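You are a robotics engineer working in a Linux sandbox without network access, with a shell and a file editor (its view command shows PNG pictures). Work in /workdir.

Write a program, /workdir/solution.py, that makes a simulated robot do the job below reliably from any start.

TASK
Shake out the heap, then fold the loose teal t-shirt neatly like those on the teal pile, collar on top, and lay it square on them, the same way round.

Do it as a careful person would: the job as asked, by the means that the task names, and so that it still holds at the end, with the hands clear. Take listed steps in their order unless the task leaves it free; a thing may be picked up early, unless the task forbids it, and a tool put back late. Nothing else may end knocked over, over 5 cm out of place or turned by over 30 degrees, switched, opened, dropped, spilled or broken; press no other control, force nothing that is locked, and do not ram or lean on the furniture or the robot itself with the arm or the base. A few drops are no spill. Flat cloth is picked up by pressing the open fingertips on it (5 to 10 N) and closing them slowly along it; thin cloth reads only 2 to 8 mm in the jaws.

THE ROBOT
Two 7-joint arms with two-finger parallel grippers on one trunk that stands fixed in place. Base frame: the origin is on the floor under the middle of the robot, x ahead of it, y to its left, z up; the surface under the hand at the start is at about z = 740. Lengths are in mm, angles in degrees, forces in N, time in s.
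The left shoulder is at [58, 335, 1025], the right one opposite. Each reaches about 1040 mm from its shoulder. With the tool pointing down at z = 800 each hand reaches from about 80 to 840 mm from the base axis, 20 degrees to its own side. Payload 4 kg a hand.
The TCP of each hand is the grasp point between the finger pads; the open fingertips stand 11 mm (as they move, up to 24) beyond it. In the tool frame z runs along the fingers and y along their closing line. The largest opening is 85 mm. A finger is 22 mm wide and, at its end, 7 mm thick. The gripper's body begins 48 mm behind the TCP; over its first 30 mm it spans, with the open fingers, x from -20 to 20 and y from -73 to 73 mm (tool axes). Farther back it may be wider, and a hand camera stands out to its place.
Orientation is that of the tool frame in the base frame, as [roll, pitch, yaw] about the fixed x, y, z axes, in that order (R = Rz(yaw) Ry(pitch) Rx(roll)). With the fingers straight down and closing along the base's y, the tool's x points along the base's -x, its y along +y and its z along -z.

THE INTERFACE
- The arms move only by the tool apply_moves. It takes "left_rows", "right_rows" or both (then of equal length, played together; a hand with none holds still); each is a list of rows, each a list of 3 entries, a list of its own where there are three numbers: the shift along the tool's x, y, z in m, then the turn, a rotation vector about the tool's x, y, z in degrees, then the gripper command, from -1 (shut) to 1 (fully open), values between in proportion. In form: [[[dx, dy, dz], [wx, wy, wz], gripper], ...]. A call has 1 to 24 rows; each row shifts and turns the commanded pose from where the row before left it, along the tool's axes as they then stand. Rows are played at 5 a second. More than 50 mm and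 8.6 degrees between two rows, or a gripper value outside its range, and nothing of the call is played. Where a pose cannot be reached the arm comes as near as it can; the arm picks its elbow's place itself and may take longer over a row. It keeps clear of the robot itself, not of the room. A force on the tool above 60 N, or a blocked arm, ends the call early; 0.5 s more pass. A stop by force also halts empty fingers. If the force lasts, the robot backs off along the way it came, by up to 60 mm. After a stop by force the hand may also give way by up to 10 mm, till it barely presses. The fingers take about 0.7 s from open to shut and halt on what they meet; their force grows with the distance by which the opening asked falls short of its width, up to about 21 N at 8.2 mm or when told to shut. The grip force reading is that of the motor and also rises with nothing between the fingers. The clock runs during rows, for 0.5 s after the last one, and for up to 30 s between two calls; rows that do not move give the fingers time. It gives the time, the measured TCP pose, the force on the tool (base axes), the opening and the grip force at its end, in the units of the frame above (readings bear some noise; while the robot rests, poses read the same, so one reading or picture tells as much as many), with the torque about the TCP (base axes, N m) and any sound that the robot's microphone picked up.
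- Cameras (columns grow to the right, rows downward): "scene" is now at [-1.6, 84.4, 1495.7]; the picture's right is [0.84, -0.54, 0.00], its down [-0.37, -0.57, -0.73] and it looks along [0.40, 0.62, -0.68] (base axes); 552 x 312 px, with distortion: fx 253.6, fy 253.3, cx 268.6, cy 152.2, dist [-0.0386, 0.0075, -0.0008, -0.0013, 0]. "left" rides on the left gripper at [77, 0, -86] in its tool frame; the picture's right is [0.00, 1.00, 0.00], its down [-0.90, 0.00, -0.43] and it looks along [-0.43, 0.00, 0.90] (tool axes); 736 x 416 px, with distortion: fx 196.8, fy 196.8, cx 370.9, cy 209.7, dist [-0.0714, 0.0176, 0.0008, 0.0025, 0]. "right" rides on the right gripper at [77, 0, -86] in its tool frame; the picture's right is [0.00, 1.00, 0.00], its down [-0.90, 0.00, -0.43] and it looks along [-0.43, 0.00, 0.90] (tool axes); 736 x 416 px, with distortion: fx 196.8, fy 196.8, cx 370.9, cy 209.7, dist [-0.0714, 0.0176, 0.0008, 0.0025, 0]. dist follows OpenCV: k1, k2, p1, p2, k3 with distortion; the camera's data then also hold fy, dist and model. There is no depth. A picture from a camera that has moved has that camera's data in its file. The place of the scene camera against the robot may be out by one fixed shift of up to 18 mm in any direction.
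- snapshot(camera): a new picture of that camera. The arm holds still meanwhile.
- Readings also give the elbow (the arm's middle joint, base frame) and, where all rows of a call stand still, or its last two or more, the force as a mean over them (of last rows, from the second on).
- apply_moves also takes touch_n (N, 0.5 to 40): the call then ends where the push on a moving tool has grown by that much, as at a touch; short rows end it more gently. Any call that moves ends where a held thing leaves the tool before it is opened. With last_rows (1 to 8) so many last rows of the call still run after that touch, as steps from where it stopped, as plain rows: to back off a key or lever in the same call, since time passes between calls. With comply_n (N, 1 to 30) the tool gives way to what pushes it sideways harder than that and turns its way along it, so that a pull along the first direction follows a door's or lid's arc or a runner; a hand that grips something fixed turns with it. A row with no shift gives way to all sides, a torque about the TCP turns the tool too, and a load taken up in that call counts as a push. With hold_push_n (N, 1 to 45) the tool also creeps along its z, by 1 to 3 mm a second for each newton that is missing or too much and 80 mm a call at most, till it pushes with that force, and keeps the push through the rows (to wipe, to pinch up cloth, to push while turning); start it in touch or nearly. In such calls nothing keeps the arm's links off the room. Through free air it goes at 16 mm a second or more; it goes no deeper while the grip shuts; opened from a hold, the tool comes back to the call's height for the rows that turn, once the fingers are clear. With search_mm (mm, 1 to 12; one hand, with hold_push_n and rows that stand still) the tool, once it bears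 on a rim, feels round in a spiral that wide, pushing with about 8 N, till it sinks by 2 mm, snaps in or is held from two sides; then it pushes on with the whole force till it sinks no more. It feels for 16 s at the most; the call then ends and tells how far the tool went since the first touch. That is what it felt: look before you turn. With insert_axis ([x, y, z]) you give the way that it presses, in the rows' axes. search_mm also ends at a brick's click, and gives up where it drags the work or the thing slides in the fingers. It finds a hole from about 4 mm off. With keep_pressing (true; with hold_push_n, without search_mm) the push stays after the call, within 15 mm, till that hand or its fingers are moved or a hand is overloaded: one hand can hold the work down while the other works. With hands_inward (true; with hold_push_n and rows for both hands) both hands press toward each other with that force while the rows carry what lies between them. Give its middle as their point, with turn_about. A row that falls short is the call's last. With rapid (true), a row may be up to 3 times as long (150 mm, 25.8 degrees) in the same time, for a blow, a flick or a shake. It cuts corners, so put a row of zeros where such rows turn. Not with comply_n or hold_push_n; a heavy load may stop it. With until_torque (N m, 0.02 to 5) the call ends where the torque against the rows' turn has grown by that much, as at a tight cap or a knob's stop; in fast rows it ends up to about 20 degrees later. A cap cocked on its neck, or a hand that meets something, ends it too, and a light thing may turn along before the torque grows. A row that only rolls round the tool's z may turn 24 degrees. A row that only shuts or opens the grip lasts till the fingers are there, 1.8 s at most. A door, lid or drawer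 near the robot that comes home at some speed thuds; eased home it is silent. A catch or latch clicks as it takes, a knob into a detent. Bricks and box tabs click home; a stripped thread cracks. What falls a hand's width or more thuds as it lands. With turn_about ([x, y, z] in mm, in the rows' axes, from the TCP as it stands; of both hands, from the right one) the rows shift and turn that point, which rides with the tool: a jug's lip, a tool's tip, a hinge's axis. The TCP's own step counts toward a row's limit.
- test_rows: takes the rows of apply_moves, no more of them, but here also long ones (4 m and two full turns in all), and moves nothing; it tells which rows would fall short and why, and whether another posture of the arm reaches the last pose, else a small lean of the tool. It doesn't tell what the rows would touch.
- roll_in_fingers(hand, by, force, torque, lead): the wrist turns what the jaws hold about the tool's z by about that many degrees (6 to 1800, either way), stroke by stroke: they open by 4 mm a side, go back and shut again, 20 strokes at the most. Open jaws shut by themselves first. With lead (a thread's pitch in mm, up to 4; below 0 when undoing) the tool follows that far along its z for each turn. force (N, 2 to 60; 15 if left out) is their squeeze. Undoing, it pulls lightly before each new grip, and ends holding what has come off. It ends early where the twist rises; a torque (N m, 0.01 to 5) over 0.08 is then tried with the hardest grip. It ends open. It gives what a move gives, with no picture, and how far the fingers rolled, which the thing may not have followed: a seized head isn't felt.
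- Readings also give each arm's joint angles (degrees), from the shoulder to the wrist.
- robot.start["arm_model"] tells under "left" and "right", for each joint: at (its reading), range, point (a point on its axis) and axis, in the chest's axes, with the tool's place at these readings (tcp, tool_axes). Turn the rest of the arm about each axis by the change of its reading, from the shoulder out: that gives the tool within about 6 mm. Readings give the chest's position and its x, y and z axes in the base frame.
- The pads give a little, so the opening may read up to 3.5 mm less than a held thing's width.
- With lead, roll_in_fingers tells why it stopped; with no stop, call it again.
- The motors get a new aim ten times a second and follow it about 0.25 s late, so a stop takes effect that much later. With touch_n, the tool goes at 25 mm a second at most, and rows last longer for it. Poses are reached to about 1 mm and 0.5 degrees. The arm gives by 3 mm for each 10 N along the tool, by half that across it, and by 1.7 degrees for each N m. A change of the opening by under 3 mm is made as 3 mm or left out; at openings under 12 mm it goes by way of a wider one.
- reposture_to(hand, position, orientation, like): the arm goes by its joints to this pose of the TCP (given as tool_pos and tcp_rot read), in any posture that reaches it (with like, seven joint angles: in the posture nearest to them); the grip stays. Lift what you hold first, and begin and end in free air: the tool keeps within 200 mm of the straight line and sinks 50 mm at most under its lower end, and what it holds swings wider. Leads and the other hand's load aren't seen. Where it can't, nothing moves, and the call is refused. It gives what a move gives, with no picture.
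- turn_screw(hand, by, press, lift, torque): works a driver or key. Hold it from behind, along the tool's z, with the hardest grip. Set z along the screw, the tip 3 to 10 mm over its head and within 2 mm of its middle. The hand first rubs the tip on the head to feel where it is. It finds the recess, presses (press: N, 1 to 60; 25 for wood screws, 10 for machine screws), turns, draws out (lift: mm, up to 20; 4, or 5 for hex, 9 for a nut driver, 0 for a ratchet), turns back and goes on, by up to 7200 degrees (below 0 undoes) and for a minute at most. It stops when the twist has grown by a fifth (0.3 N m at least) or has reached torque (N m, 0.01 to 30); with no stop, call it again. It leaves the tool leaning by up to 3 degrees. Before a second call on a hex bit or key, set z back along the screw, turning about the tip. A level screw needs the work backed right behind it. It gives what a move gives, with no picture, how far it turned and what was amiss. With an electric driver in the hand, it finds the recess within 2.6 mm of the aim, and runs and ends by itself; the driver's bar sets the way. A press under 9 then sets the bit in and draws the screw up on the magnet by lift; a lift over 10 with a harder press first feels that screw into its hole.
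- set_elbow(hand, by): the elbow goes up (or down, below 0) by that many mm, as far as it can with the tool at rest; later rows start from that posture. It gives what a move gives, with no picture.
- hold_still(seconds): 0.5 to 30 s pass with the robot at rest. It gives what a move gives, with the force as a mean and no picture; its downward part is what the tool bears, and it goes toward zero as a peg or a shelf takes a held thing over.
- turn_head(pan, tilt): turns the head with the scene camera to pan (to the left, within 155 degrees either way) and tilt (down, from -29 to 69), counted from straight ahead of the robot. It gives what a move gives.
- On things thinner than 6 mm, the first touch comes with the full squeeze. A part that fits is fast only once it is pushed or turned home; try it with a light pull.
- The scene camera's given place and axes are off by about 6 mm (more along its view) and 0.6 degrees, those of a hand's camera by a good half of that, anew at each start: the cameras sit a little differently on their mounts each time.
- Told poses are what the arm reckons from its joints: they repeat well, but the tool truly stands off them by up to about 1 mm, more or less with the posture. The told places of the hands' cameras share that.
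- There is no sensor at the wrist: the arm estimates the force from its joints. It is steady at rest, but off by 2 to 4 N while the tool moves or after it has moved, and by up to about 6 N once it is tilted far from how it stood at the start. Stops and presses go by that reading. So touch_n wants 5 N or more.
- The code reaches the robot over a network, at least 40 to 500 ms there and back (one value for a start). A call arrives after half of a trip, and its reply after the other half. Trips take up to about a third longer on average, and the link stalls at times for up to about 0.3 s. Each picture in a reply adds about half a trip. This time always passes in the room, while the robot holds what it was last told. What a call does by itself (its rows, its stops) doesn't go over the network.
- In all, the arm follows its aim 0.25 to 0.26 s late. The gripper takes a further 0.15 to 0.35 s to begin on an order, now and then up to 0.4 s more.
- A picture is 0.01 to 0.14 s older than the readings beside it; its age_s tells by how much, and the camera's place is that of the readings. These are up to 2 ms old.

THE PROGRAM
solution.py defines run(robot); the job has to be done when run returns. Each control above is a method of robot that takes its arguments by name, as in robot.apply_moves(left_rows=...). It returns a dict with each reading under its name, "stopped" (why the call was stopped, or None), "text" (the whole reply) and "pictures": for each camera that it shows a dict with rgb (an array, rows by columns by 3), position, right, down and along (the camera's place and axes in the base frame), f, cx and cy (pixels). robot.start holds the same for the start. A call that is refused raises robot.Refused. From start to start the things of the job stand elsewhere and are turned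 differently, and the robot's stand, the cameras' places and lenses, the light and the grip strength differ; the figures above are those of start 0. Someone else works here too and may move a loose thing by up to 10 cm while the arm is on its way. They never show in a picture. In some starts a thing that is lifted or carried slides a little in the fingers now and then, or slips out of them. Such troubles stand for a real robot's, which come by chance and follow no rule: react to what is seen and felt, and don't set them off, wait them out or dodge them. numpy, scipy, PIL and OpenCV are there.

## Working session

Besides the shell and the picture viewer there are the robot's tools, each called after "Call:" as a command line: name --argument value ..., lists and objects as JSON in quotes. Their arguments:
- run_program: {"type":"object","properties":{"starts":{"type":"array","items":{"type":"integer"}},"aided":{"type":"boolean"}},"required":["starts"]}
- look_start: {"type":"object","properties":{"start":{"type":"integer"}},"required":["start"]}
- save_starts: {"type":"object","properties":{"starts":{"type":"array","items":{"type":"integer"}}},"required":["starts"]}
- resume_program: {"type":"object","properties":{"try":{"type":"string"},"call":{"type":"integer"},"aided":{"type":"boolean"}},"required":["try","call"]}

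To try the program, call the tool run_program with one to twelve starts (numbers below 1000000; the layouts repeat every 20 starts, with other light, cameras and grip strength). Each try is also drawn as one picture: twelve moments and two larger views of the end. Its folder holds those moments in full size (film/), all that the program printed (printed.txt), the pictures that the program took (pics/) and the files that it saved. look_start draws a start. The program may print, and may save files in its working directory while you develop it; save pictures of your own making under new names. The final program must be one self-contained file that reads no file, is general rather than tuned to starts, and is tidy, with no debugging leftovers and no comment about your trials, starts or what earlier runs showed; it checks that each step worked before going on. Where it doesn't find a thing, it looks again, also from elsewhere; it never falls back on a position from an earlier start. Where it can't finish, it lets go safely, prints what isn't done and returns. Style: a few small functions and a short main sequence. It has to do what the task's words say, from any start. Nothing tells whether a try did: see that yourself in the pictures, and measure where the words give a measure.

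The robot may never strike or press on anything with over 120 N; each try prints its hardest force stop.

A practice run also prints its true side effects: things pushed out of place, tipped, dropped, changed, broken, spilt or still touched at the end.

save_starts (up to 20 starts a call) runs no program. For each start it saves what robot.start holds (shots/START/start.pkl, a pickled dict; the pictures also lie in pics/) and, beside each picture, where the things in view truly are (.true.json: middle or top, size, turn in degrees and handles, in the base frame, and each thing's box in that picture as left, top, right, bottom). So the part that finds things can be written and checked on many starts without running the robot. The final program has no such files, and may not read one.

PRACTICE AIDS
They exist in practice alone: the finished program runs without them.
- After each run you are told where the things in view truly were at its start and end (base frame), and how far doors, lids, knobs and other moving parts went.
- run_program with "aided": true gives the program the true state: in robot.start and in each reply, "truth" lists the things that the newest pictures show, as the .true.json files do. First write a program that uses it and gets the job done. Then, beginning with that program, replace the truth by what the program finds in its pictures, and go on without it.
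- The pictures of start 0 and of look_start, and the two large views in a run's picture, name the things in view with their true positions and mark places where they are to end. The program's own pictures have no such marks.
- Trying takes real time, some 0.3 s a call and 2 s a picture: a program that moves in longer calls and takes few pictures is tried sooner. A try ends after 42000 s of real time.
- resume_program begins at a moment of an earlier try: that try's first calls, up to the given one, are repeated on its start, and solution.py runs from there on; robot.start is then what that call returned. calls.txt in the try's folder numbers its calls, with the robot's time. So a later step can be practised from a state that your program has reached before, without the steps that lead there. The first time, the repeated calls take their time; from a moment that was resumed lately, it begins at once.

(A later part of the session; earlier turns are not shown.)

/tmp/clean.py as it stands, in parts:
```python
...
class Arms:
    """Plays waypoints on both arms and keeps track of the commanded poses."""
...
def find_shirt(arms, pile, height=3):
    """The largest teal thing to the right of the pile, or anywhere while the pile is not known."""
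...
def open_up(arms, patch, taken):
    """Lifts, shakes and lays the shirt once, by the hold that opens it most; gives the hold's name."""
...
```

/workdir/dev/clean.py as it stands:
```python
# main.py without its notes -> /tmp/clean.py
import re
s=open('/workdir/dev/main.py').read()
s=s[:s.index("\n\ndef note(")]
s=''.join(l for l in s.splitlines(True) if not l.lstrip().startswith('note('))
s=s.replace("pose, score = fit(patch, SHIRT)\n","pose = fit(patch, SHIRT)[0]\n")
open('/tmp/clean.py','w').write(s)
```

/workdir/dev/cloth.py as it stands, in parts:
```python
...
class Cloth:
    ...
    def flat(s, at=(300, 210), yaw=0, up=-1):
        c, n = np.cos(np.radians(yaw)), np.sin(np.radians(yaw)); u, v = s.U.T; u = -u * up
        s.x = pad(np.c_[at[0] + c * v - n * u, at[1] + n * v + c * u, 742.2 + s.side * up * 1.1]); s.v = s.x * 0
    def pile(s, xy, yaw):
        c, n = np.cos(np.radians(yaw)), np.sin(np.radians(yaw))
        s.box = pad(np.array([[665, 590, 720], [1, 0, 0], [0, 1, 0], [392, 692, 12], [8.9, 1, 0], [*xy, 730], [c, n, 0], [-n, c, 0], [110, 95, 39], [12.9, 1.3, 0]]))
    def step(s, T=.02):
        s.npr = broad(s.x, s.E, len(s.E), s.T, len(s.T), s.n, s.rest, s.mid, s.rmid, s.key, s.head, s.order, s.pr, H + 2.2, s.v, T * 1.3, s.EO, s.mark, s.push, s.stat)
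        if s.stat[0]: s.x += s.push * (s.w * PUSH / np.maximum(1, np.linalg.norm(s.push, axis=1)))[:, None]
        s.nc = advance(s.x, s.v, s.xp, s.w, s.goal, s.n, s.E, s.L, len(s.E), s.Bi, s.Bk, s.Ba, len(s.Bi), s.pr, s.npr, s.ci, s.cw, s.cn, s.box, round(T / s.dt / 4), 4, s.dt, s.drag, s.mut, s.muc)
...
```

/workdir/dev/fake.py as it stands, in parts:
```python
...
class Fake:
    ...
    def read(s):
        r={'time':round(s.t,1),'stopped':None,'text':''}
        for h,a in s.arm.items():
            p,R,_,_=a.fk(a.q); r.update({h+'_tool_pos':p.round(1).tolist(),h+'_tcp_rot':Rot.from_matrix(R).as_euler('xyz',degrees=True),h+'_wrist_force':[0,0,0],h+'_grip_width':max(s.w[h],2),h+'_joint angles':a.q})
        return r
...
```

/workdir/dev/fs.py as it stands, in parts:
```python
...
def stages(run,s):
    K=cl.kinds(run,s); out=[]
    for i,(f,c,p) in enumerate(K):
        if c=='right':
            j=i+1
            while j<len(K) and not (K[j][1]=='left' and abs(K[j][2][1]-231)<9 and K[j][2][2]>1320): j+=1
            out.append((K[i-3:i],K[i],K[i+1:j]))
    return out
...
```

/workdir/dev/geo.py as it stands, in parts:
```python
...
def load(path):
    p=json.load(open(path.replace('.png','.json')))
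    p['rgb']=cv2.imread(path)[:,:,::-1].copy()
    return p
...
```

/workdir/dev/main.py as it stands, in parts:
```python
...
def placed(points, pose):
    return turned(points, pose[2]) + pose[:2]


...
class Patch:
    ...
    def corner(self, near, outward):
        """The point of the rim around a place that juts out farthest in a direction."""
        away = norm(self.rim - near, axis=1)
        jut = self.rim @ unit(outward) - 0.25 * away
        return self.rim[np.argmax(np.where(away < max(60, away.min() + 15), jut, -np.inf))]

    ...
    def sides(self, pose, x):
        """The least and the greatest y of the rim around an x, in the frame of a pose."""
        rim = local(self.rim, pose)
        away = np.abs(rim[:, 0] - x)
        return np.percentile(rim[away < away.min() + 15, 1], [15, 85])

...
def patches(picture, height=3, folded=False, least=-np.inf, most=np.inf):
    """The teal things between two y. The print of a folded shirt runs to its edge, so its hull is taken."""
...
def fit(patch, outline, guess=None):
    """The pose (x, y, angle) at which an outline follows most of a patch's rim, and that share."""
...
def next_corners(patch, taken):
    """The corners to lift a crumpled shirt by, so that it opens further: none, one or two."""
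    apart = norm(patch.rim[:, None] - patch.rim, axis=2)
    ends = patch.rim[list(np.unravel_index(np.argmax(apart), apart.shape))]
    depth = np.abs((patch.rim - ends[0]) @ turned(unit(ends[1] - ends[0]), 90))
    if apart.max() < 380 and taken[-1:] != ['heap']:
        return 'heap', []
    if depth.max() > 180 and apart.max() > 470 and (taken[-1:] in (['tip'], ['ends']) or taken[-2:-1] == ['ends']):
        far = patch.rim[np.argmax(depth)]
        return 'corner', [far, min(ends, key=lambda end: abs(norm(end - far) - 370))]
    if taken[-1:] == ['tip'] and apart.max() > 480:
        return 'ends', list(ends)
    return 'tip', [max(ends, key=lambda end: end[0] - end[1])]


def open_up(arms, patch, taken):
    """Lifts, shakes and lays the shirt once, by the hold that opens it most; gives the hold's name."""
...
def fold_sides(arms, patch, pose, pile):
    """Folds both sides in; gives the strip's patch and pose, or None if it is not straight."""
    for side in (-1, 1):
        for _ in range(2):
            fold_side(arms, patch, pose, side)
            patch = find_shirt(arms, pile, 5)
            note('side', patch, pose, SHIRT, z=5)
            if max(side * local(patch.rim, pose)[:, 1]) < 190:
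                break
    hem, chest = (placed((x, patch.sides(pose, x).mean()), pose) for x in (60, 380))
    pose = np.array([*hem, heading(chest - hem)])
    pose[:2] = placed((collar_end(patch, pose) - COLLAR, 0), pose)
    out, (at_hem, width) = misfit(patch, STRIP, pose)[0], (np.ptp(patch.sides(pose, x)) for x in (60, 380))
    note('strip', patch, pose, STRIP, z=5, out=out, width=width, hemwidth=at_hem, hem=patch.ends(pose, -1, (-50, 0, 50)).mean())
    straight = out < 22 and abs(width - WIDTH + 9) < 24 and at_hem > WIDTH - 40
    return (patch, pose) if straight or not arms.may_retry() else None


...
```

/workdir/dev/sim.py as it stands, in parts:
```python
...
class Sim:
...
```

```bash
cd /workdir/dev; python - <<'E'
s=open('main.py').read()
def rep(a,b):
    global s
    assert s.count(a)==1,a
    s=s.replace(a,b)
rep('''    """The corners to lift a crumpled shirt by, so that it opens further: none, one or two."""''',
'''    """The corners to lift a crumpled shirt by, so that it opens further: none, one or two.

    Its two ends should be a sleeve and a hem corner. If it keeps hanging by neck and mid hem, a flank is taken."""''')
rep('''    if apart.max() < 380 and taken[-1:] != ['heap']:
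        return 'heap', []
    if depth.max() > 180 and apart.max() > 470 and (taken[-1:] in (['tip'], ['ends']) or taken[-2:-1] == ['ends']):
        far = patch.rim[np.argmax(depth)]
        return 'corner', [far, min(ends, key=lambda end: abs(norm(end - far) - 370))]
''','''    far = patch.rim[np.argmax(depth)]
    if apart.max() < 380 and taken[-1:] not in (['heap'], ['flank']):
        return 'heap', []
    if taken[-1:] == ['tip'] and taken.count('tip') > 2 and 'flank' not in taken[-3:]:
        return 'flank', [far]
    if depth.max() > 180 and apart.max() > 470 and 'ends' in taken[-2:] and taken[-1] != 'tip':
        return 'corner', [far, min(ends, key=lambda end: abs(norm(end - far) - 370))]
''')
rep('''    hem, chest = (placed((x, patch.sides(pose, x).mean()), pose) for x in (60, 380))
''','''    even = np.abs(patch.sides(pose, 370)).max() < 118
    hem, chest = (placed((x, patch.sides(pose, x).mean()), pose) for x in (60, 380))
''')
rep("straight = out < 22 and","straight = even and out < 22 and")
open('main.py','w').write(s)
E
python - <<'E'
import pickle,glob
A={}
for f in sorted(glob.glob('/tmp/lt_021_*.pkl')): A.update(pickle.load(open(f,'rb')))
for s in sorted(A,key=int):
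    if s not in('125','129'): print(s,' '.join('%s%s(o%d t%d y%d)'%(l[0],'^' if l[6] else '',l[4][0],l[4][1],l[4][3]) if l[0] in('side','hem') else l[0] for l in A[s]))
E
cat > ev370.py <<'E'
import sys,cl,tv,cv2,numpy as np,os,fs
m=tv.m
for run,S in (('020',range(108,120)),('021',range(120,132))):
  for s in S:
    for n,(pre,r,post) in enumerate(fs.stages(run,s)):
      if len(pre)<3 or any(k[1]!='left' or k[2][2]<1320 for k in pre): continue
      P=[max(m.patches(tv.load(pre[i][0]),z,most=560),key=lambda q:q.area) for i,z in ((0,3),(2,5))]
      print(s,n,P[1].sides(m.fit(P[0],m.SHIRT)[0],370).round(),end=' ; ')
E
python ev370.py x; echo; python ro.py 021 120 121 122 123 124 125 126 127 128 129 130.0 130.1 130.2 131 | cut -c1-150
```

```text
120 start heap tip ends tip ends corner top side(o11 t18 y30) top side(o14 t39 y51) top side(o16 t8 y40) hem^(o10 t23 y16) side(o19 t6 y29) top side(o9 t41 y4) top side(o8 t38 y7) top side(o8 t35 y9) top side(o8 t24 y6) top side(o16 t20 y2) top side(o8 t9 y8)
121 start heap tip ends corner top side(o19 t21 y87) top side(o12 t17 y14) top side(o8 t16 y4)
122 start heap tip ends corner hem^(o17 t24 y33) side(o8 t21 y14) top side(o12 t6 y46) top side(o11 t43 y5) top side(o6 t7 y9)
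123 start heap tip corner tip ends corner hem^(o14 t13 y21) side(o17 t37 y41) top side(o14 t6 y27) top side(o10 t8 y26) top side(o9 t11 y8)
124 start heap tip corner hem^(o14 t34 y59) top side(o10 t28 y4) top side(o12 t49 y2) top side(o8 t32 y2) top side(o7 t25 y5) top side(o9 t4 y2)
126 start heap tip ends corner top side(o26 t136 y80) top side(o10 t2 y-2)
127 start heap tip ends corner top side(o8 t41 y2) top side(o5 t51 y2) top side(o8 t46 y11) hem^(o8 t35 y27) top side(o20 t16 y44) top side(o8 t29 y10) top side(o9 t15 y14)
128 start heap tip ends corner top hem(o7 t25 y49) hem(o6 t30 y37) top side(o24 t83 y2) top side(o6 t19 y4) top side(o13 t23 y2) top side(o13 t19 y5) top side(o12 t15 y6)
130 start heap tip ends top side(o17 t16 y4) start heap tip ends corner top side(o14 t12 y6) start tip corner top tip ends corner top side(o14 t14 y2)
131 start heap tip corner tip corner hem(o12 t7 y25) hem(o10 t5 y15) top side^(o9 t20 y4) hem^(o13 t7 y20) side(o9 t11 y25) top side(o8 t7 y2)
108 0 [-115.   83.] ; 109 0 [-97.  98.] ; 110 0 [-105.   91.] ; 111 0 [-95. 105.] ; 112 0 [-101.  104.] ; 112 1 [-98.  94.] ; 113 0 [-95. 108.] ; 114 0 [-112.   94.] ; 115 0 [-90. 103.] ; 116 0 [-107.  105.] ; 117 0 [-107.   98.] ; 118 0 [-108.   91.] ; 119 0 [-103.  103.] ; 120 0 [-89. 113.] ; 121 0 [-99. 112.] ; 122 0 [-94. 107.] ; 123 0 [-98. 106.] ; 124 0 [-97.  97.] ; 125 0 [-95. 104.] ; 126 0 [-95. 108.] ; 127 0 [-92. 109.] ; 128 0 [-103.  103.] ; 129 0 [-89. 126.] ; 129 1 [-100.  119.] ; 130 0 [-93. 109.] ; 130 1 [-93. 100.] ; 130 2 [-94. 105.] ; 131 0 [-97. 105.] ; 
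120   rms 0.102 dark12 3212 dark20 1075 | low rms 0.084 dark8 3193 | over 7 print [-12.  10.] || pile rms 0.035 
121   rms 0.105 dark12 3162 dark20 1325 | low rms 0.066 dark8 1831 | over 7 print [4. 1.] || pile rms 0.029 
122   rms 0.100 dark12 2118 dark20  800 | low rms 0.054 dark8 1306 | over 12 print [-11.  -2.] || pile rms 0.035 
123   rms 0.057 dark12  881 dark20  312 | low rms 0.041 dark8  731 | over 12 print [-3.  0.] || pile rms 0.030 
124   rms 0.075 dark12 1768 dark20  450 | low rms 0.051 dark8 1050 | over 9 print [-11.   7.] || pile rms 0.031 
125   rms 0.129 dark12 4187 dark20 1956 | low rms 0.088 dark8 2800 | over 2 print [-13.  14.] || pile rms 0.042 
126   rms 0.059 dark12  862 dark20  475 | low rms 0.032 dark8  225 | over 5 print [-9.  5.] || pile rms 0.029 
127   rms 0.073 dark12 1662 dark20  506 | low rms 0.061 dark8 1781 | over 4 print [-9. 12.] || pile rms 0.034 
128   rms 0.103 dark12 2137 dark20 1068 | low rms 0.050 dark8 1468 | over 13 print [-11.   6.] || pile rms 0.029 
129   rms 0.077 dark12 1906 dark20  850 | low rms 0.047 dark8 1062 | over 27 print [-8.  8.] || pile rms 0.033 
130.0 rms 0.163 dark12 3937 dark20 2343 | low rms 0.081 dark8 2237 | over 5 print [-3.  5.] || pile rms 0.036 
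130.1 rms 0.187 dark12 3687 dark20 2387 | low rms 0.088 dark8 2781 | over 6 print [-11.  11.] || pile rms 0.043 
130.2 rms 0.114 dark12 3325 dark20 1368 | low rms 0.085 dark8 3043 | over 8 print [-12.   5.] || pile rms 0.048 
131   rms 0.113 dark12 3393 dark20 1375 | low rms 0.095 dark8 3000 | over 3 print [-10.   9.] || pile rms 0.039 
```

```bash
cd /workdir/dev; python clean.py; awk 'length>120{print FILENAME": "FNR" "length}' /tmp/clean.py; diff /tmp/clean.py ../solution.py; cat > trap.py <<'E'
# local two-layer cloth: start in the neck / mid-hem trap and open up; prints where on the shirt each hold is
import sys,os,time,numpy as np
import sim
m=sim.load('/tmp/clean.py'); n=int(sys.argv[1]); s=sim.Sim(n,heap=False); c=s.c
c.flat((300,200),0,1); i=np.where((np.linalg.norm(c.U-(0,0),axis=1)<22)&(c.side>=0))[0] if hasattr(c,'side') else np.where(np.linalg.norm(c.U-(0,0),axis=1)<22)[0][:3]
c.w[i]=0
for to,k in (((800,50,1330),90),((800,50,1240),30),((470,350,800),60),((355,460,755),25)):
    a=c.x[i].copy(); d=np.r_[to,0]-a.mean(0)
    for j in range(k): c.goal[i]=a+d*(j+1)/k; c.step()
c.w[:]=1
for j in range(30): c.step()
arms=m.Arms(s); pile=np.array([*s.pile[0],0]); taken=['tip']*3
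old=m.lift_edges
def le(arms,edges,least=.8):
    r=old(arms,edges,least); print('   held',[c.U[g['i']].mean(0).round().tolist()+c.U[g['i']].std(0).round().tolist() for g in s.held.values() if g],flush=True); return r
m.lift_edges=le; t0=time.time()
while time.time()-t0<float(sys.argv[2]):
    p=m.find_shirt(arms,pile); print(n,taken[-1],'area',int(p.area/1000),'t',int(time.time()-t0),flush=True)
    if p.area>140000: break
    taken.append(m.open_up(arms,p,taken))
E
(LAYERS=2 timeout 330 python trap.py 2 240 > /tmp/t2.txt 2>&1 & LAYERS=2 timeout 330 python trap.py 3 240 > /tmp/t3.txt 2>&1; wait); cat /tmp/t2.txt /tmp/t3.txt
```

```text
637,639c637
<     """The corners to lift a crumpled shirt by, so that it opens further: none, one or two.
< 
<     Its two ends should be a sleeve and a hem corner. If it keeps hanging by neck and mid hem, a flank is taken."""
---
>     """The corners to lift a crumpled shirt by, so that it opens further: none, one or two."""
643,644c641
<     far = patch.rim[np.argmax(depth)]
<     if apart.max() < 380 and taken[-1:] not in (['heap'], ['flank']):
---
>     if apart.max() < 380 and taken[-1:] != ['heap']:
646,648c643,644
<     if taken[-1:] == ['tip'] and taken.count('tip') > 2 and 'flank' not in taken[-3:]:
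<         return 'flank', [far]
<     if depth.max() > 180 and apart.max() > 470 and 'ends' in taken[-2:] and taken[-1] != 'tip':
---
>     if depth.max() > 180 and apart.max() > 470 and (taken[-1:] in (['tip'], ['ends']) or taken[-2:-1] == ['ends']):
>         far = patch.rim[np.argmax(depth)]
726d721
<     even = np.abs(patch.sides(pose, 370)).max() < 118
731c726
<     straight = even and out < 22 and abs(width - WIDTH + 9) < 24 and at_hem > WIDTH - 40
---
>     straight = out < 22 and abs(width - WIDTH + 9) < 24 and at_hem > WIDTH - 40
  !! singularleft t 0 call 0 [ -28.   -1.   -1.   97.    1.   86. -142.]
2 tip area 77 t 1
   held [[-3.0, 15.0, 18.0, 11.0]]
2 flank area 70 t 13
   held [[41.0, 432.0, 16.0, 27.0]]
2 tip area 76 t 24
   held [[14.0, 14.0, 47.0, 11.0]]
2 tip area 73 t 37
   held [[-53.0, 429.0, 15.0, 26.0]]
2 tip area 65 t 50
   held [[32.0, 22.0, 29.0, 15.0]]
2 flank area 76 t 62
   held [[-65.0, 407.0, 19.0, 22.0]]
2 tip area 61 t 74
   held [[130.0, 15.0, 26.0, 17.0]]
2 tip area 59 t 86
   held [[-64.0, 419.0, 26.0, 24.0]]
2 tip area 55 t 98
   held [[-225.0, 342.0, 22.0, 24.0]]
2 flank area 69 t 112
   held [[130.0, 25.0, 27.0, 22.0]]
2 tip area 59 t 124
   held [[-136.0, 394.0, 54.0, 31.0]]
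2 tip area 66 t 139
   held [[116.0, 11.0, 30.0, 11.0]]
2 tip area 63 t 153
   held [[37.0, 436.0, 36.0, 14.0]]
2 flank area 62 t 166
   held [[-136.0, 19.0, 29.0, 14.0]]
2 tip area 61 t 181
   held [[-151.0, 21.0, 13.0, 15.0], [232.0, 352.0, 15.0, 9.0]]
2 ends area 100 t 194
   held [[-135.0, 20.0, 26.0, 15.0], [-194.0, 368.0, 17.0, 19.0]]
2 corner area 128 t 205
   held [[-168.0, 397.0, 0.0, 0.0], [194.0, 390.0, 8.0, 8.0]]
2 top area 149 t 216
3 tip area 76 t 1
   held [[2.0, 42.0, 37.0, 73.0]]
3 flank area 52 t 15
   held [[-43.0, 443.0, 18.0, 23.0]]
3 tip area 68 t 27
   held [[-36.0, 15.0, 51.0, 15.0]]
3 tip area 68 t 39
   held [[15.0, 427.0, 32.0, 29.0]]
3 tip area 64 t 52
   held [[-103.0, 14.0, 62.0, 15.0]]
3 flank area 66 t 64
   held [[219.0, 364.0, 21.0, 16.0]]
3 tip area 68 t 75
   held [[236.0, 361.0, 21.0, 11.0], [-139.0, 43.0, 24.0, 24.0]]
3 ends area 88 t 87
   held [[-141.0, 33.0, 32.0, 25.0]]
3 tip area 69 t 100
   held [[-115.0, 422.0, 24.0, 12.0]]
3 flank area 80 t 114
   held [[129.0, 27.0, 19.0, 21.0]]
3 tip area 62 t 128
   held [[158.0, 29.0, 18.0, 18.0], [-226.0, 352.0, 18.0, 13.0]]
3 ends area 85 t 141
   held [[-226.0, 357.0, 22.0, 22.0]]
3 tip area 70 t 154
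   held [[211.0, 307.0, 13.0, 19.0]]
3 flank area 71 t 167
   held [[-143.0, 22.0, 13.0, 18.0]]
3 tip area 59 t 179
   held [[214.0, 354.0, 30.0, 26.0]]
3 tip area 63 t 193
   held [[-133.0, 23.0, 33.0, 21.0]]
3 tip area 69 t 206
   held [[125.0, 9.0, 28.0, 10.0]]
3 flank area 63 t 219
   held [[-236.0, 350.0, 18.0, 10.0]]
3 tip area 74 t 232
   held [[-233.0, 358.0, 14.0, 12.0], [157.0, 35.0, 14.0, 23.0]]
```

```bash
cd /workdir; cmp solution.py dev/clean_r021.py && echo same; wc -l solution.py
```

```text
same
989 solution.py
```

```bash
cd /workdir/dev; diff main_r021.py main.py; ls
```

```text
640c640,642
<     """The corners to lift a crumpled shirt by, so that it opens further: none, one or two."""
---
>     """The corners to lift a crumpled shirt by, so that it opens further: none, one or two.
> 
>     Its two ends should be a sleeve and a hem corner. If it keeps hanging by neck and mid hem, a flank is taken."""
644c646,647
<     if apart.max() < 380 and taken[-1:] != ['heap']:
---
>     far = patch.rim[np.argmax(depth)]
>     if apart.max() < 380 and taken[-1:] not in (['heap'], ['flank']):
646,647c649,651
<     if depth.max() > 180 and apart.max() > 470 and (taken[-1:] in (['tip'], ['ends']) or taken[-2:-1] == ['ends']):
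<         far = patch.rim[np.argmax(depth)]
---
>     if taken[-1:] == ['tip'] and taken.count('tip') > 2 and 'flank' not in taken[-3:]:
>         return 'flank', [far]
>     if depth.max() > 180 and apart.max() > 470 and 'ends' in taken[-2:] and taken[-1] != 'tip':
728a733
>     even = np.abs(patch.sides(pose, 370)).max() < 118
734c739
<     straight = out < 22 and abs(width - WIDTH + 9) < 24 and at_hem > WIDTH - 40
---
>     straight = even and out < 22 and abs(width - WIDTH + 9) < 24 and at_hem > WIDTH - 40
ac.py
ac2.py
args.txt
b.sh
cat.sh
cl.py
clean.py
clean_r018.py
clean_r019.py
clean_r020.py
clean_r021.py
cloth.py
cr.py
ct.py
db.py
dq.py
dr.py
dv.py
e1.py
e18.py
e19.py
e2.py
e20.py
e21.py
ev.py
ev2.py
ev3.py
ev370.py
exp1.py
exp2.py
exp3.py
exp4.py
exp5.py
fake.py
fin.py
fs.py
geo.py
hm.py
hook.py
hp.py
hq.py
jit.py
kin.py
lb.py
ln.py
ls.py
lt.py
lt2.py
lv.py
main.py
main_r010.py
main_r012.py
main_r013.py
main_r014.py
main_r015.py
main_r016.py
main_r017.py
main_r018.py
main_r019.py
main_r020.py
main_r021.py
main_v0.py
me.py
mf.py
mk.py
ms.py
nm.py
ob.py
ov.py
ov0.jpg
ov1.jpg
ov2.jpg
ov3.jpg
par.log
pk.py
po.py
pv.py
pw.py
r.sh
raw.py
rel.py
rel2.py
rig.py
ro.py
rp.py
sa.py
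sc.py
sd.py
se.py
sf.py
sg.py
sim.py
sl.py
sp.py
sq.py
st.py
st2.py
st3.py
strip.py
sv.py
t.jpg
t1.py
t2.py
t2p.py
t3.py
t4.py
t5.py
t6.py
th.py
tl.py
tp.py
tr.py
trap.py
tv.py
two.sh
vv.py
wb.py
wl.py
x1.py
x1_r010.py
x1_r012.py
x1_r013.py
x1_r014.py
x1_r015.py
x1_r016.py
x1_r017.py
x2.py
x3.py
x4.py
```

```bash
cd /workdir/dev; sed -n 600,745p main.py; cat trap.py
```

```text
        edges.append((corner + aside, inward))
        off += max(norm(corner - due - pose[:2]) - 15, 0)
    return edges, off


def side_hold(sleeve, corner):
    """How to spread the shirt by a side. A sleeve that reaches less far has its cuff folded, and is stretched less."""
    more = np.clip(abs(sleeve[1]) - 241, -28, 22)
    span = 355 + .4 * more
    span += np.clip((norm(sleeve - corner) - span) / 2 + 1, -7, 10)
    return span, span, 40 + .45 * more, 9 + .06 * more, NIP + 3


def best_hold(patch, pose, shrink, taken):
    """Of a shirt that lies fairly open: the hold that brings it nearest to face down, collar to the left.

    Hanging by its top pulls the pleats out, and by its hem it is turned round. After either it is laid by its side.
    A fold across the shoulders that outlasts these turns is in the pinch itself, and only falls out by the hem."""
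    at_hem, at_top = (misfit(patch, part, pose)[1] for part in (TRUNK, YOKE))
    smooth = at_hem < 26 and (taken[-1:] == ['top'] or (taken[-1:] == ['hem'] and patch.face_up))
    sideways = taken[-1:] == ['side'] and not patch.face_up
    stuck = taken[-6:] == ['top', 'side'] * 3 and at_top > 26
    top, hem = (np.clip(2 * (fault - 15), 0, 50) + 35 * taken[-5:].count(name)
                for name, fault in (('top', at_top), ('hem', at_hem)))
    hem += 150 * sideways - 400 * stuck
    holds = []
    for side in (1, -1):
        right_way = (side > 0) != patch.face_up
        for name, marks, detour, span in (
                ('side', [('sleeve', side), ('side', side)], 200 * (not right_way) + (-100 if smooth else 340), None),
                ('top', [('shoulder', side), ('shoulder', -side)], top + 40 + 150 * right_way, 400),
                ('top', [('shoulder', side), ('sleeve', -side)], top + 55 + 150 * right_way, 455),
                ('hem', [('hem', side), ('hem', -side)], hem + 130 + 60 * right_way, 300)):
            edges, off = find_marks(patch, pose, marks, shrink)
            how = (span,) if span else side_hold(*(local(edge, pose) for edge, _ in edges))
            holds.append((off + detour + awkward(edges), name, edges, how))
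    return min(holds, key=lambda hold: hold[0])[1:]


def next_corners(patch, taken):
    """The corners to lift a crumpled shirt by, so that it opens further: none, one or two.

    Its two ends should be a sleeve and a hem corner. If it keeps hanging by neck and mid hem, a flank is taken."""
    apart = norm(patch.rim[:, None] - patch.rim, axis=2)
    ends = patch.rim[list(np.unravel_index(np.argmax(apart), apart.shape))]
    depth = np.abs((patch.rim - ends[0]) @ turned(unit(ends[1] - ends[0]), 90))
    far = patch.rim[np.argmax(depth)]
    if apart.max() < 380 and taken[-1:] not in (['heap'], ['flank']):
        return 'heap', []
    if taken[-1:] == ['tip'] and taken.count('tip') > 2 and 'flank' not in taken[-3:]:
        return 'flank', [far]
    if depth.max() > 180 and apart.max() > 470 and 'ends' in taken[-2:] and taken[-1] != 'tip':
        return 'corner', [far, min(ends, key=lambda end: abs(norm(end - far) - 370))]
    if taken[-1:] == ['tip'] and apart.max() > 480:
        return 'ends', list(ends)
    return 'tip', [max(ends, key=lambda end: end[0] - end[1])]


def open_up(arms, patch, taken):
    """Lifts, shakes and lays the shirt once, by the hold that opens it most; gives the hold's name."""
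    pose, score, shrink = max(((*fit(patch, SHIRT * (k, 1)), k) for k in (1, .9, .8)), key=lambda found: found[1])
    if patch.area > 125000 or (score > .37 and patch.area > 100000 and taken[-1:] in (['ends'], ['corner'])):
        name, edges, how = best_hold(patch, pose, shrink, taken)
        note('hold %s %d' % (name, how[0]), corners=[edge[0] for edge in edges], score=score, shrink=shrink, cost=awkward(edges))
        spread(arms, edges, *how)
        return name
    name, corners = next_corners(patch, taken)
    edges = [(corner, patch.inward(corner)) for corner in corners]
    note('hold %s' % name, corners=corners, score=score)
    if len(edges) == 2:
        spread(arms, min(edges, edges[::-1], key=awkward), 372, depth=36)
        return name
    arms.reach({'right': [spot('right', (500, -260), 230, -180, 85)]})
    if pinch(arms, edges, [-170], depth=36) if edges else pick_heap(arms, patch.centre):
        trail(arms)
    return name


def lay_flat(arms, pile):
    """Works the shirt until it lies flat and face down, collar to the left; gives its patch and pose."""
    taken = []
    while True:
        patch = find_shirt(arms, pile)
        pose, score = fit(patch, SHIRT)
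        error = max(misfit(patch, SHIRT, pose)[0] - 8, misfit(patch, TRUNK, pose)[1] - 2, misfit(patch, BODY, pose)[1])
        note('lay', patch, pose, SHIRT, score=score, out=misfit(patch, SHIRT, pose)[0], short=misfit(patch, BODY, pose)[1], yoke=misfit(patch, YOKE, pose)[1], area=patch.area, up=patch.face_up)
        allowed = np.interp(arms.state['time'], (450, LAST_LAY - 200, LAST_LAY), (15, 22, 48))
        if not patch.face_up and 68 < pose[2] < 102 and patch.area > 140000 and error < allowed:
            return patch, pose
        if arms.state['time'] > LAST_LAY:
            raise Trouble('the shirt would not lie flat')
        taken.append(open_up(arms, patch, taken))
        print('Shaken out by the', taken[-1])


# ---------------------------------------------------------------- folding

def arc(starts, goals, rise):
    """The steps of two tips that carry a flap over and set it down."""
    path = []
    for angle in np.linspace(0, np.pi, 9)[1:]:
        tips = starts + (goals - starts) * (1 - np.cos(angle)) / 2
        height = rise * norm(goals - starts, axis=1) / 2 * np.sin(angle) ** (1.5 if angle > 1.6 else 1)
        path.append(np.c_[tips[:, :2], np.maximum(height, goals[:, 2] + 12 * (angle < 3))])
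    return path


def fold_side(arms, patch, pose, side):
    """Folds a side with its sleeve onto the back. The second side makes up for a first one that came out wide."""
    edges = find_marks(patch, pose, [('sleeve', side), ('side', side)])[0]
    if pinch(arms, edges, (-120, -120)):
        sleeve, corner = local(arms.tips()[:, :2], pose)
        along = np.clip(patch.ends(pose, -1, [60 * side])[0] + 16, corner[0] - 15, corner[0])
        width = 204 if side < 0 else 232 + np.clip(patch.sides(pose, 240)[0] + WIDTH / 2 - 2, -20, 8)
        across = side * np.clip([width - side * sleeve[1], width - 15 - side * corner[1]], (-36, 32), (28, 86))
        goals = laid_out(np.c_[(sleeve[0], along), across], pose, (19 + 3 * side, 15))
        carry(arms, arc(arms.tips(), goals, .8), step=45)
        let_go(arms, HANDS, turned((0, -side), pose[2]))


def collar_end(patch, pose):
    return np.median(patch.ends(pose, 1, range(-60, 61, 10)))


def fold_sides(arms, patch, pose, pile):
    """Folds both sides in; gives the strip's patch and pose, or None if it is not straight."""
    for side in (-1, 1):
        for _ in range(2):
            fold_side(arms, patch, pose, side)
            patch = find_shirt(arms, pile, 5)
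            note('side', patch, pose, SHIRT, z=5)
            if max(side * local(patch.rim, pose)[:, 1]) < 190:
                break
    even = np.abs(patch.sides(pose, 370)).max() < 118
    hem, chest = (placed((x, patch.sides(pose, x).mean()), pose) for x in (60, 380))
    pose = np.array([*hem, heading(chest - hem)])
    pose[:2] = placed((collar_end(patch, pose) - COLLAR, 0), pose)
    out, (at_hem, width) = misfit(patch, STRIP, pose)[0], (np.ptp(patch.sides(pose, x)) for x in (60, 380))
    note('strip', patch, pose, STRIP, z=5, out=out, width=width, hemwidth=at_hem, hem=patch.ends(pose, -1, (-50, 0, 50)).mean())
    straight = even and out < 22 and abs(width - WIDTH + 9) < 24 and at_hem > WIDTH - 40
    return (patch, pose) if straight or not arms.may_retry() else None


def follow_collar(arms, pose, near_side):
    """The pose of the strip as the right camera shows its collar end, while the hands hold its hem."""
    for patch in patches(arms.robot.snapshot(camera='right')['pictures']['right'], 6):
# local two-layer cloth: start in the neck / mid-hem trap and open up; prints where on the shirt each hold is
import sys,os,time,numpy as np
import sim
m=sim.load('/tmp/clean.py'); n=int(sys.argv[1]); s=sim.Sim(n,heap=False); c=s.c
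c.flat((300,200),0,1); i=np.where((np.linalg.norm(c.U-(0,0),axis=1)<22)&(c.side>=0))[0] if hasattr(c,'side') else np.where(np.linalg.norm(c.U-(0,0),axis=1)<22)[0][:3]
c.w[i]=0
for to,k in (((800,50,1330),90),((800,50,1240),30),((470,350,800),60),((355,460,755),25)):
    a=c.x[i].copy(); d=np.r_[to,0]-a.mean(0)
    for j in range(k): c.goal[i]=a+d*(j+1)/k; c.step()
c.w[:]=1
for j in range(30): c.step()
arms=m.Arms(s); pile=np.array([*s.pile[0],0]); taken=['tip']*3
old=m.lift_edges
def le(arms,edges,least=.8):
    r=old(arms,edges,least); print('   held',[c.U[g['i']].mean(0).round().tolist()+c.U[g['i']].std(0).round().tolist() for g in s.held.values() if g],flush=True); return r
m.lift_edges=le; t0=time.time()
while time.time()-t0<float(sys.argv[2]):
    p=m.find_shirt(arms,pile); print(n,taken[-1],'area',int(p.area/1000),'t',int(time.time()-t0),flush=True)
    if p.area>140000: break
    taken.append(m.open_up(arms,p,taken))
```

```bash
cd /workdir/dev; sed -n 745,1020p main.py; nproc
```

```text
    for patch in patches(arms.robot.snapshot(camera='right')['pictures']['right'], 6):
        shift = np.array([collar_end(patch, pose) - COLLAR, patch.sides(pose, 400)[1] - near_side])
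        note('collar', patch, pose, STRIP, z=6, along=shift[0], across=shift[1], width=np.ptp(patch.sides(pose, 400)))
        if norm(shift) < 60:
            return np.array([*placed(shift, pose), pose[2]])
    return pose


def fold_half(arms, patch, pose):
    """Draws the strip by its hem into reach of both hands and folds the hem up to the collar.

    Gives the pose of the folded shirt, or None."""
    sides, near_side = patch.sides(pose, 35), patch.sides(pose, 400)[1]
    places = sides.mean() + np.array([-1, 1]) * max(np.ptp(sides) / 2 - 15, 74)
    hem = patch.ends(pose, -1, places)
    edges = [(edge, level(pose[2])) for edge in placed(np.c_[hem, places], pose)]
    if not pinch(arms, edges, (-180, -180), 60, 40, 12, 19, 2.5):
        return None
    held = local(arms.tips()[:, :2], pose)
    drag = (placed((COLLAR, 0), pose)[1] - (MIDDLE - 22)) / np.sin(np.radians(pose[2]))
    pose = np.array([*placed((-drag, 0), pose), pose[2]])
    carry(arms, [laid_out(held - (22, 0), pose, 25)], step=30)
    starts, goals = arms.tips(), np.c_[HEM_GOAL - (held[:, 0] - hem), places - places.mean()]
    carry(arms, arc(starts, laid_out(goals, pose, 24), .9)[:4], step=45)
    pose = follow_collar(arms, pose, near_side)
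    done = carry(arms, arc(starts, laid_out(goals, pose, 24), .9)[4:], step=45)
    let_go(arms, HANDS, level(pose[2]))
    return np.array([*placed((352, 0), pose), pose[2]]) if done else None


def collar_tips(patch, pose):
    """The y of the two corners that jut out farthest at the open end of a folded shirt, as the collar's should."""
    rim = local(patch.rim, pose)
    return rim[np.argmax(rim @ [(4, 4), (-1, 1)], axis=0), 1]


def find_packet(arms, near, pile):
    """The patch and pose of the folded shirt, or None if it is not square or its hem sticks out."""
    patch = look_closely(arms, near, 12, pile[1] - MARGIN)[0]
    if patch is None:
        return None
    pose = fit(patch, PACKET, np.array([*patch.centre, near[2]]))[0]
    length, width = np.ptp(local(patch.rim, pose), axis=0)
    note('packet', patch, pose, PACKET, z=12, out=misfit(patch, PACKET, pose)[0], length=length, width=width)
    square = misfit(patch, PACKET, pose)[0] < 30 and abs(length - LENGTH - 11) < 23 and abs(width - WIDTH) < 24
    return (patch, pose) if (square and np.ptp(collar_tips(patch, pose)) < 138) or not arms.may_retry() else None


# ---------------------------------------------------------------- stacking

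def slide_pile(arms, pose, goal):
    """Pushes the pile sideways with the open left hand, on a smooth curve from one pose to another."""
    side = np.sign(local(pose[:2], goal)[1])
    span = norm(goal[:2] - pose[:2])
    ends = [turned((0, -side * span), end[2]) for end in (pose, goal)]
    curve = CubicHermiteSpline([0, 1], [pose[:2], goal[:2]], ends)

    def behind(part, gap=0):
        ahead = unit(curve(part, 1))
        angle = (heading(ahead) + side * 90 + 180) % 360 - 180
        point = curve(part) - ahead * (WIDTH / 2 + 11 + gap)
        leans = np.arange(45)[:, None] * turned((0, 1), angle)
        lean = leans[np.argmin(strain('left', np.array([*point, TABLE]), leans))]
        return spot('left', point, resting(lean) + 3, angle - 180 + 90 * side, 85, lean)

    first, last = behind(0, 40), behind(1, 35)
    arms.reach({'left': [shifted(first, up=140), shifted(first, up=48)]})
    if arms.move({'left': [first]}, step=30, touch_n=14):
        arms.reach({'left': [behind(0, 10), *map(behind, np.linspace(0, 1, int(span / 22) + 2))]}, step=30)
        arms.reach({'left': [last]}, step=49)
    arms.reach({'left': [shifted(arms.aim['left'], up=140)]}, step=49)


def move_pile(arms, pose, goal, height):
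    """Slides the pile, which stands so high, to a goal; gives its pose there, or None if it cannot be made out."""
    for _ in range(3):
        slide_pile(arms, pose, goal)
        pose = find_pile(arms, goal, min(pose[1], goal[1]) - MARGIN, height)
        if pose is None or abs(pose[1] - goal[1]) < 35:
            return pose
    raise Trouble('the pile would not slide')


def work_pose(home, packet):
    """Where the pile is to stand while the shirt is laid on it: beside the shirt, in reach of both hands."""
    run = home[1] - (packet[1] + 2 * MARGIN)
    straight = home[0] + run * np.tan(np.radians(home[2]))
    wanted = np.degrees(np.arctan2(np.clip(straight, 465, 510) - home[0], run))
    bearing = home[2] + np.clip(wanted - home[2], -run / 22, run / 22)
    return np.array([home[0] + run * np.tan(np.radians(bearing)), home[1] - run, 2 * bearing - home[2]])


def print_place(patch, pile):
    """The x of the top of a folded shirt's print and the y of its middle, in the frame of the pile."""
    marks = local(patch.print, pile)
    top = np.percentile(marks[:, 0], 97)
    return np.array([top, marks[marks[:, 0] > top - 80, 1].mean()])


def sight_print(arms, pile, height):
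    """The place of the print on top of the pile as the head camera shows it, or nan."""
    found = patches(arms.robot.snapshot(camera='scene')['pictures']['scene'], height, True, pile[1] - MARGIN)
    return next((print_place(patch, pile) for patch in found if patch.face_up), np.full(2, np.nan))


def laying_path(pile, hang, span, along, aside, swing):
    """The steps that draw the hanging shirt onto the pile, fold first; a swing brings the fold farther to the left."""
    pose = np.array([*placed((hang - LENGTH / 2 - 5 + along, aside), pile), pile[2] - np.degrees(swing / hang)])
    steps = ((-hang - 50, hang + 28), (-hang - 48, hang - 20), (-hang * .68 - 6, hang * .8),
             (-hang * .24 - 6, hang * .47), (-20, 45), (0, 22))
    return [bar(*placed((x, 0), pose), pose[2], PILE_HEIGHT + height, span) for x, height in steps]


def lay_on_pile(arms, pile, hang, span, due):
    """Lays the hanging shirt down, anew while its print lies aside of its due place, and draws it up to there."""
    shift = np.array([-12, 0, -12])
    path = laying_path(pile, hang, span, *shift)
    here, there = ([*tips.mean(0)[:2], skew(*tips), path[0][0, 2], span] for tips in (arms.tips(), path[0]))
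    approach = [bar(*step) for step in np.linspace(here, there, 5)]
    for _ in range(3):
        if not (carry(arms, approach, step=45) and carry(arms, path[1:], step=32)):
            return False
        short, aside = due - sight_print(arms, pile, PILE_HEIGHT + 36)
        note('release off', corners=[], short=short, aside=aside)
        if not (abs(short) < 60 and abs(aside) < (28 if arms.may_retry() else 60)):
            return False
        if abs(aside) < 9 and -8 < short < 32:
            break
        shift = np.clip(shift + (short - 12, .4 * aside, .6 * aside), (-40, -12, -40), (40, 12, 40))
        path = laying_path(pile, hang, span, *shift)
        approach = [path[3], path[2], path[0]]
    return carry(arms, [arms.tips() + (*turned((np.clip(short, 0, 32), 0), pile[2]), 0)], step=20)


def shoulder_dropped(arms, pose):
    """Whether the left camera shows cloth beyond the fingers, which have begun to lift the open end."""
    x, y = local(points_of(colours(arms.robot.snapshot(camera='left')['pictures']['left'], 5)[0]), pose).T
    beyond = (x > local(arms.tips()[0, :2], pose)[0] + 20) & (x < LENGTH / 2) & (np.abs(y) < WIDTH / 2)
    note('release dropped', corners=[], area=beyond.sum() * CELL ** 2)
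    return beyond.sum() * CELL ** 2 > 280


def take_open_end(arms, near, pile):
    """Takes the folded shirt beside its collar; gives the steps that lift it till it hangs, and how long, or None."""
    for depth, least in ((47, 4.25), (53, 0.8), (53, 0.8)):
        packet = find_packet(arms, near, pile)
        if packet is None:
            break
        patch, pose = packet
        places = np.clip(.7 * collar_tips(patch, pose).mean(), -4, 9) + (-68, 74)
        ends = patch.ends(pose, 1, places)
        edges = [(edge, -level(pose[2])) for edge in placed(np.c_[np.minimum(ends.mean(), ends + 4), places], pose)]
        if pinch_in_turn(arms, edges, depth, least):
            held = local(arms.tips()[:, :2], pose) + [(0, -8), (0, 3)]
            hang = held[:, 0].mean() - local(patch.rim, pose)[:, 0].min()
            lift = [laid_out(held - (hang * (1 - np.cos(a)), 0), pose, 25 + hang * np.sin(a))
                    for a in np.radians([25, 45, 70, 90])]
            if carry(arms, lift[:1], step=45) and not shoulder_dropped(arms, pose):
                return lift[1:], hang
            carry(arms, [laid_out(held, pose, 18)], step=30)
            let_go(arms, HANDS, level(pose[2]))
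    return None


def put_on_pile(arms, near, pile):
    """Lifts the folded shirt by its open end and lays it on the pile, turned over; tells whether it got there."""
    due = sight_print(arms, pile, PILE_HEIGHT) + (3, -2)
    taken = take_open_end(arms, near, pile)
    if taken is None:
        return False
    lift, hang = taken
    span = norm(lift[0][0] - lift[0][1])
    if carry(arms, lift, step=45) and lay_on_pile(arms, pile, hang, span, due):
        let_go(arms, HANDS, level(pile[2]))
        return True
    carry(arms, [arms.tips() * (1, 1, 0) + (0, 0, 400), *(bar(560, 40, -40, height, span) for height in (400, 40))])
    let_go(arms)
    return False


def lies_neatly(arms, pile):
    """Whether the shirt lies smoothly on the pile, with its edges on the pile's and its print in the middle."""
    patch, picture = look_closely(arms, pile, PILE_HEIGHT + 14)
    if patch is None or not patch.face_up:
        return False
    overhang = (np.abs(local(patch.rim, pile)) - (LENGTH / 2 + 4, WIDTH / 2 + 4)).max()
    top, middle = print_place(patch, pile)
    note('laid', patch, pile, PACKET, z=55, out=overhang, top=top, middle=middle)
    smooth = roughness(picture, PILE_HEIGHT + 14) < np.interp(arms.state['time'], (600, LAST_RETRY), (0.118, 0.135))
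    return smooth and overhang < 19 and abs(top + 9) < 17 and abs(middle - 5) < 15


def stack(arms, packet, home):
    """Draws the pile up, lays the folded shirt on it and slides it back; tells whether the shirt lies well.

    A shirt that does not is taken off again."""
    goal = work_pose(home, packet)
    pile = move_pile(arms, home, goal, PILE_HEIGHT - 8)
    laid = pile is not None and put_on_pile(arms, packet, pile)
    neat = laid and lies_neatly(arms, pile)
    back = move_pile(arms, goal if pile is None else pile, home + (0, 5, 0), PILE_HEIGHT + 14)
    if back is not None and (norm(back[:2] - home[:2]) > 45 or abs(back[2] - home[2]) > 25):
        raise Trouble('the pile is not back in its place')
    if neat and back is not None:
        return True
    if not arms.may_retry():
        raise Trouble('the shirt does not lie neatly on the pile')
    print('The shirt has not come to lie neatly on the pile; starting afresh.')
    if (laid or back is None) and pick_heap(arms, home[:2], PILE_HEIGHT + 4):
        trail(arms)
    return False


# ---------------------------------------------------------------- the job

def locate_pile(arms, near=None):
    pose = find_pile(arms, near)
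    if pose is None:
        raise Trouble('the pile is not to be seen')
    return pose


def clear_pile(arms):
    """The pose of the pile. If it cannot be told from the heap, the heap is first drawn away."""
    pile = find_pile(arms)
    if pile is None:
        cloth = find_shirt(arms, None, 20).inside
        if pick_heap(arms, cloth[cloth[:, 1] < cloth[:, 1].min() + 170].mean(0)):
            trail(arms)
    return locate_pile(arms) if pile is None else pile


def fold(arms, pile):
    """Shakes the shirt out and folds it, afresh until it comes out square; gives its pose."""
    while True:
        strip = fold_sides(arms, *lay_flat(arms, pile), pile)
        near = fold_half(arms, *strip) if strip else None
        packet = near is not None and find_packet(arms, near, pile)
        if packet:
            return packet[1]
        print('The %s come out crooked; starting afresh.' % ('half fold has' if strip else 'sides have'))


def put_down(arms):
    """Lowers and opens the hands that are still shut."""
    shut = [hand for hand in HANDS if arms.aim[hand][4] < 10]
    arms.reach({hand: [shifted(arms.aim[hand], up=min(TABLE + 90 - arms.aim[hand][2], 0))] for hand in shut}, step=40)
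    let_go(arms, shut)


def run(robot):
    arms = Arms(robot)
    try:
        robot.turn_head(pan=18, tilt=48)
        pile, done = clear_pile(arms), False
        while not done:
            packet = fold(arms, pile)
            pile = locate_pile(arms, pile)
            done = stack(arms, packet, pile)
        print('The shirt lies folded on the pile.')
    except (Trouble, robot.Refused) as trouble:
        print('Not done:', trouble)
        put_down(arms)


def note(*things, **named):
    pass
2
```

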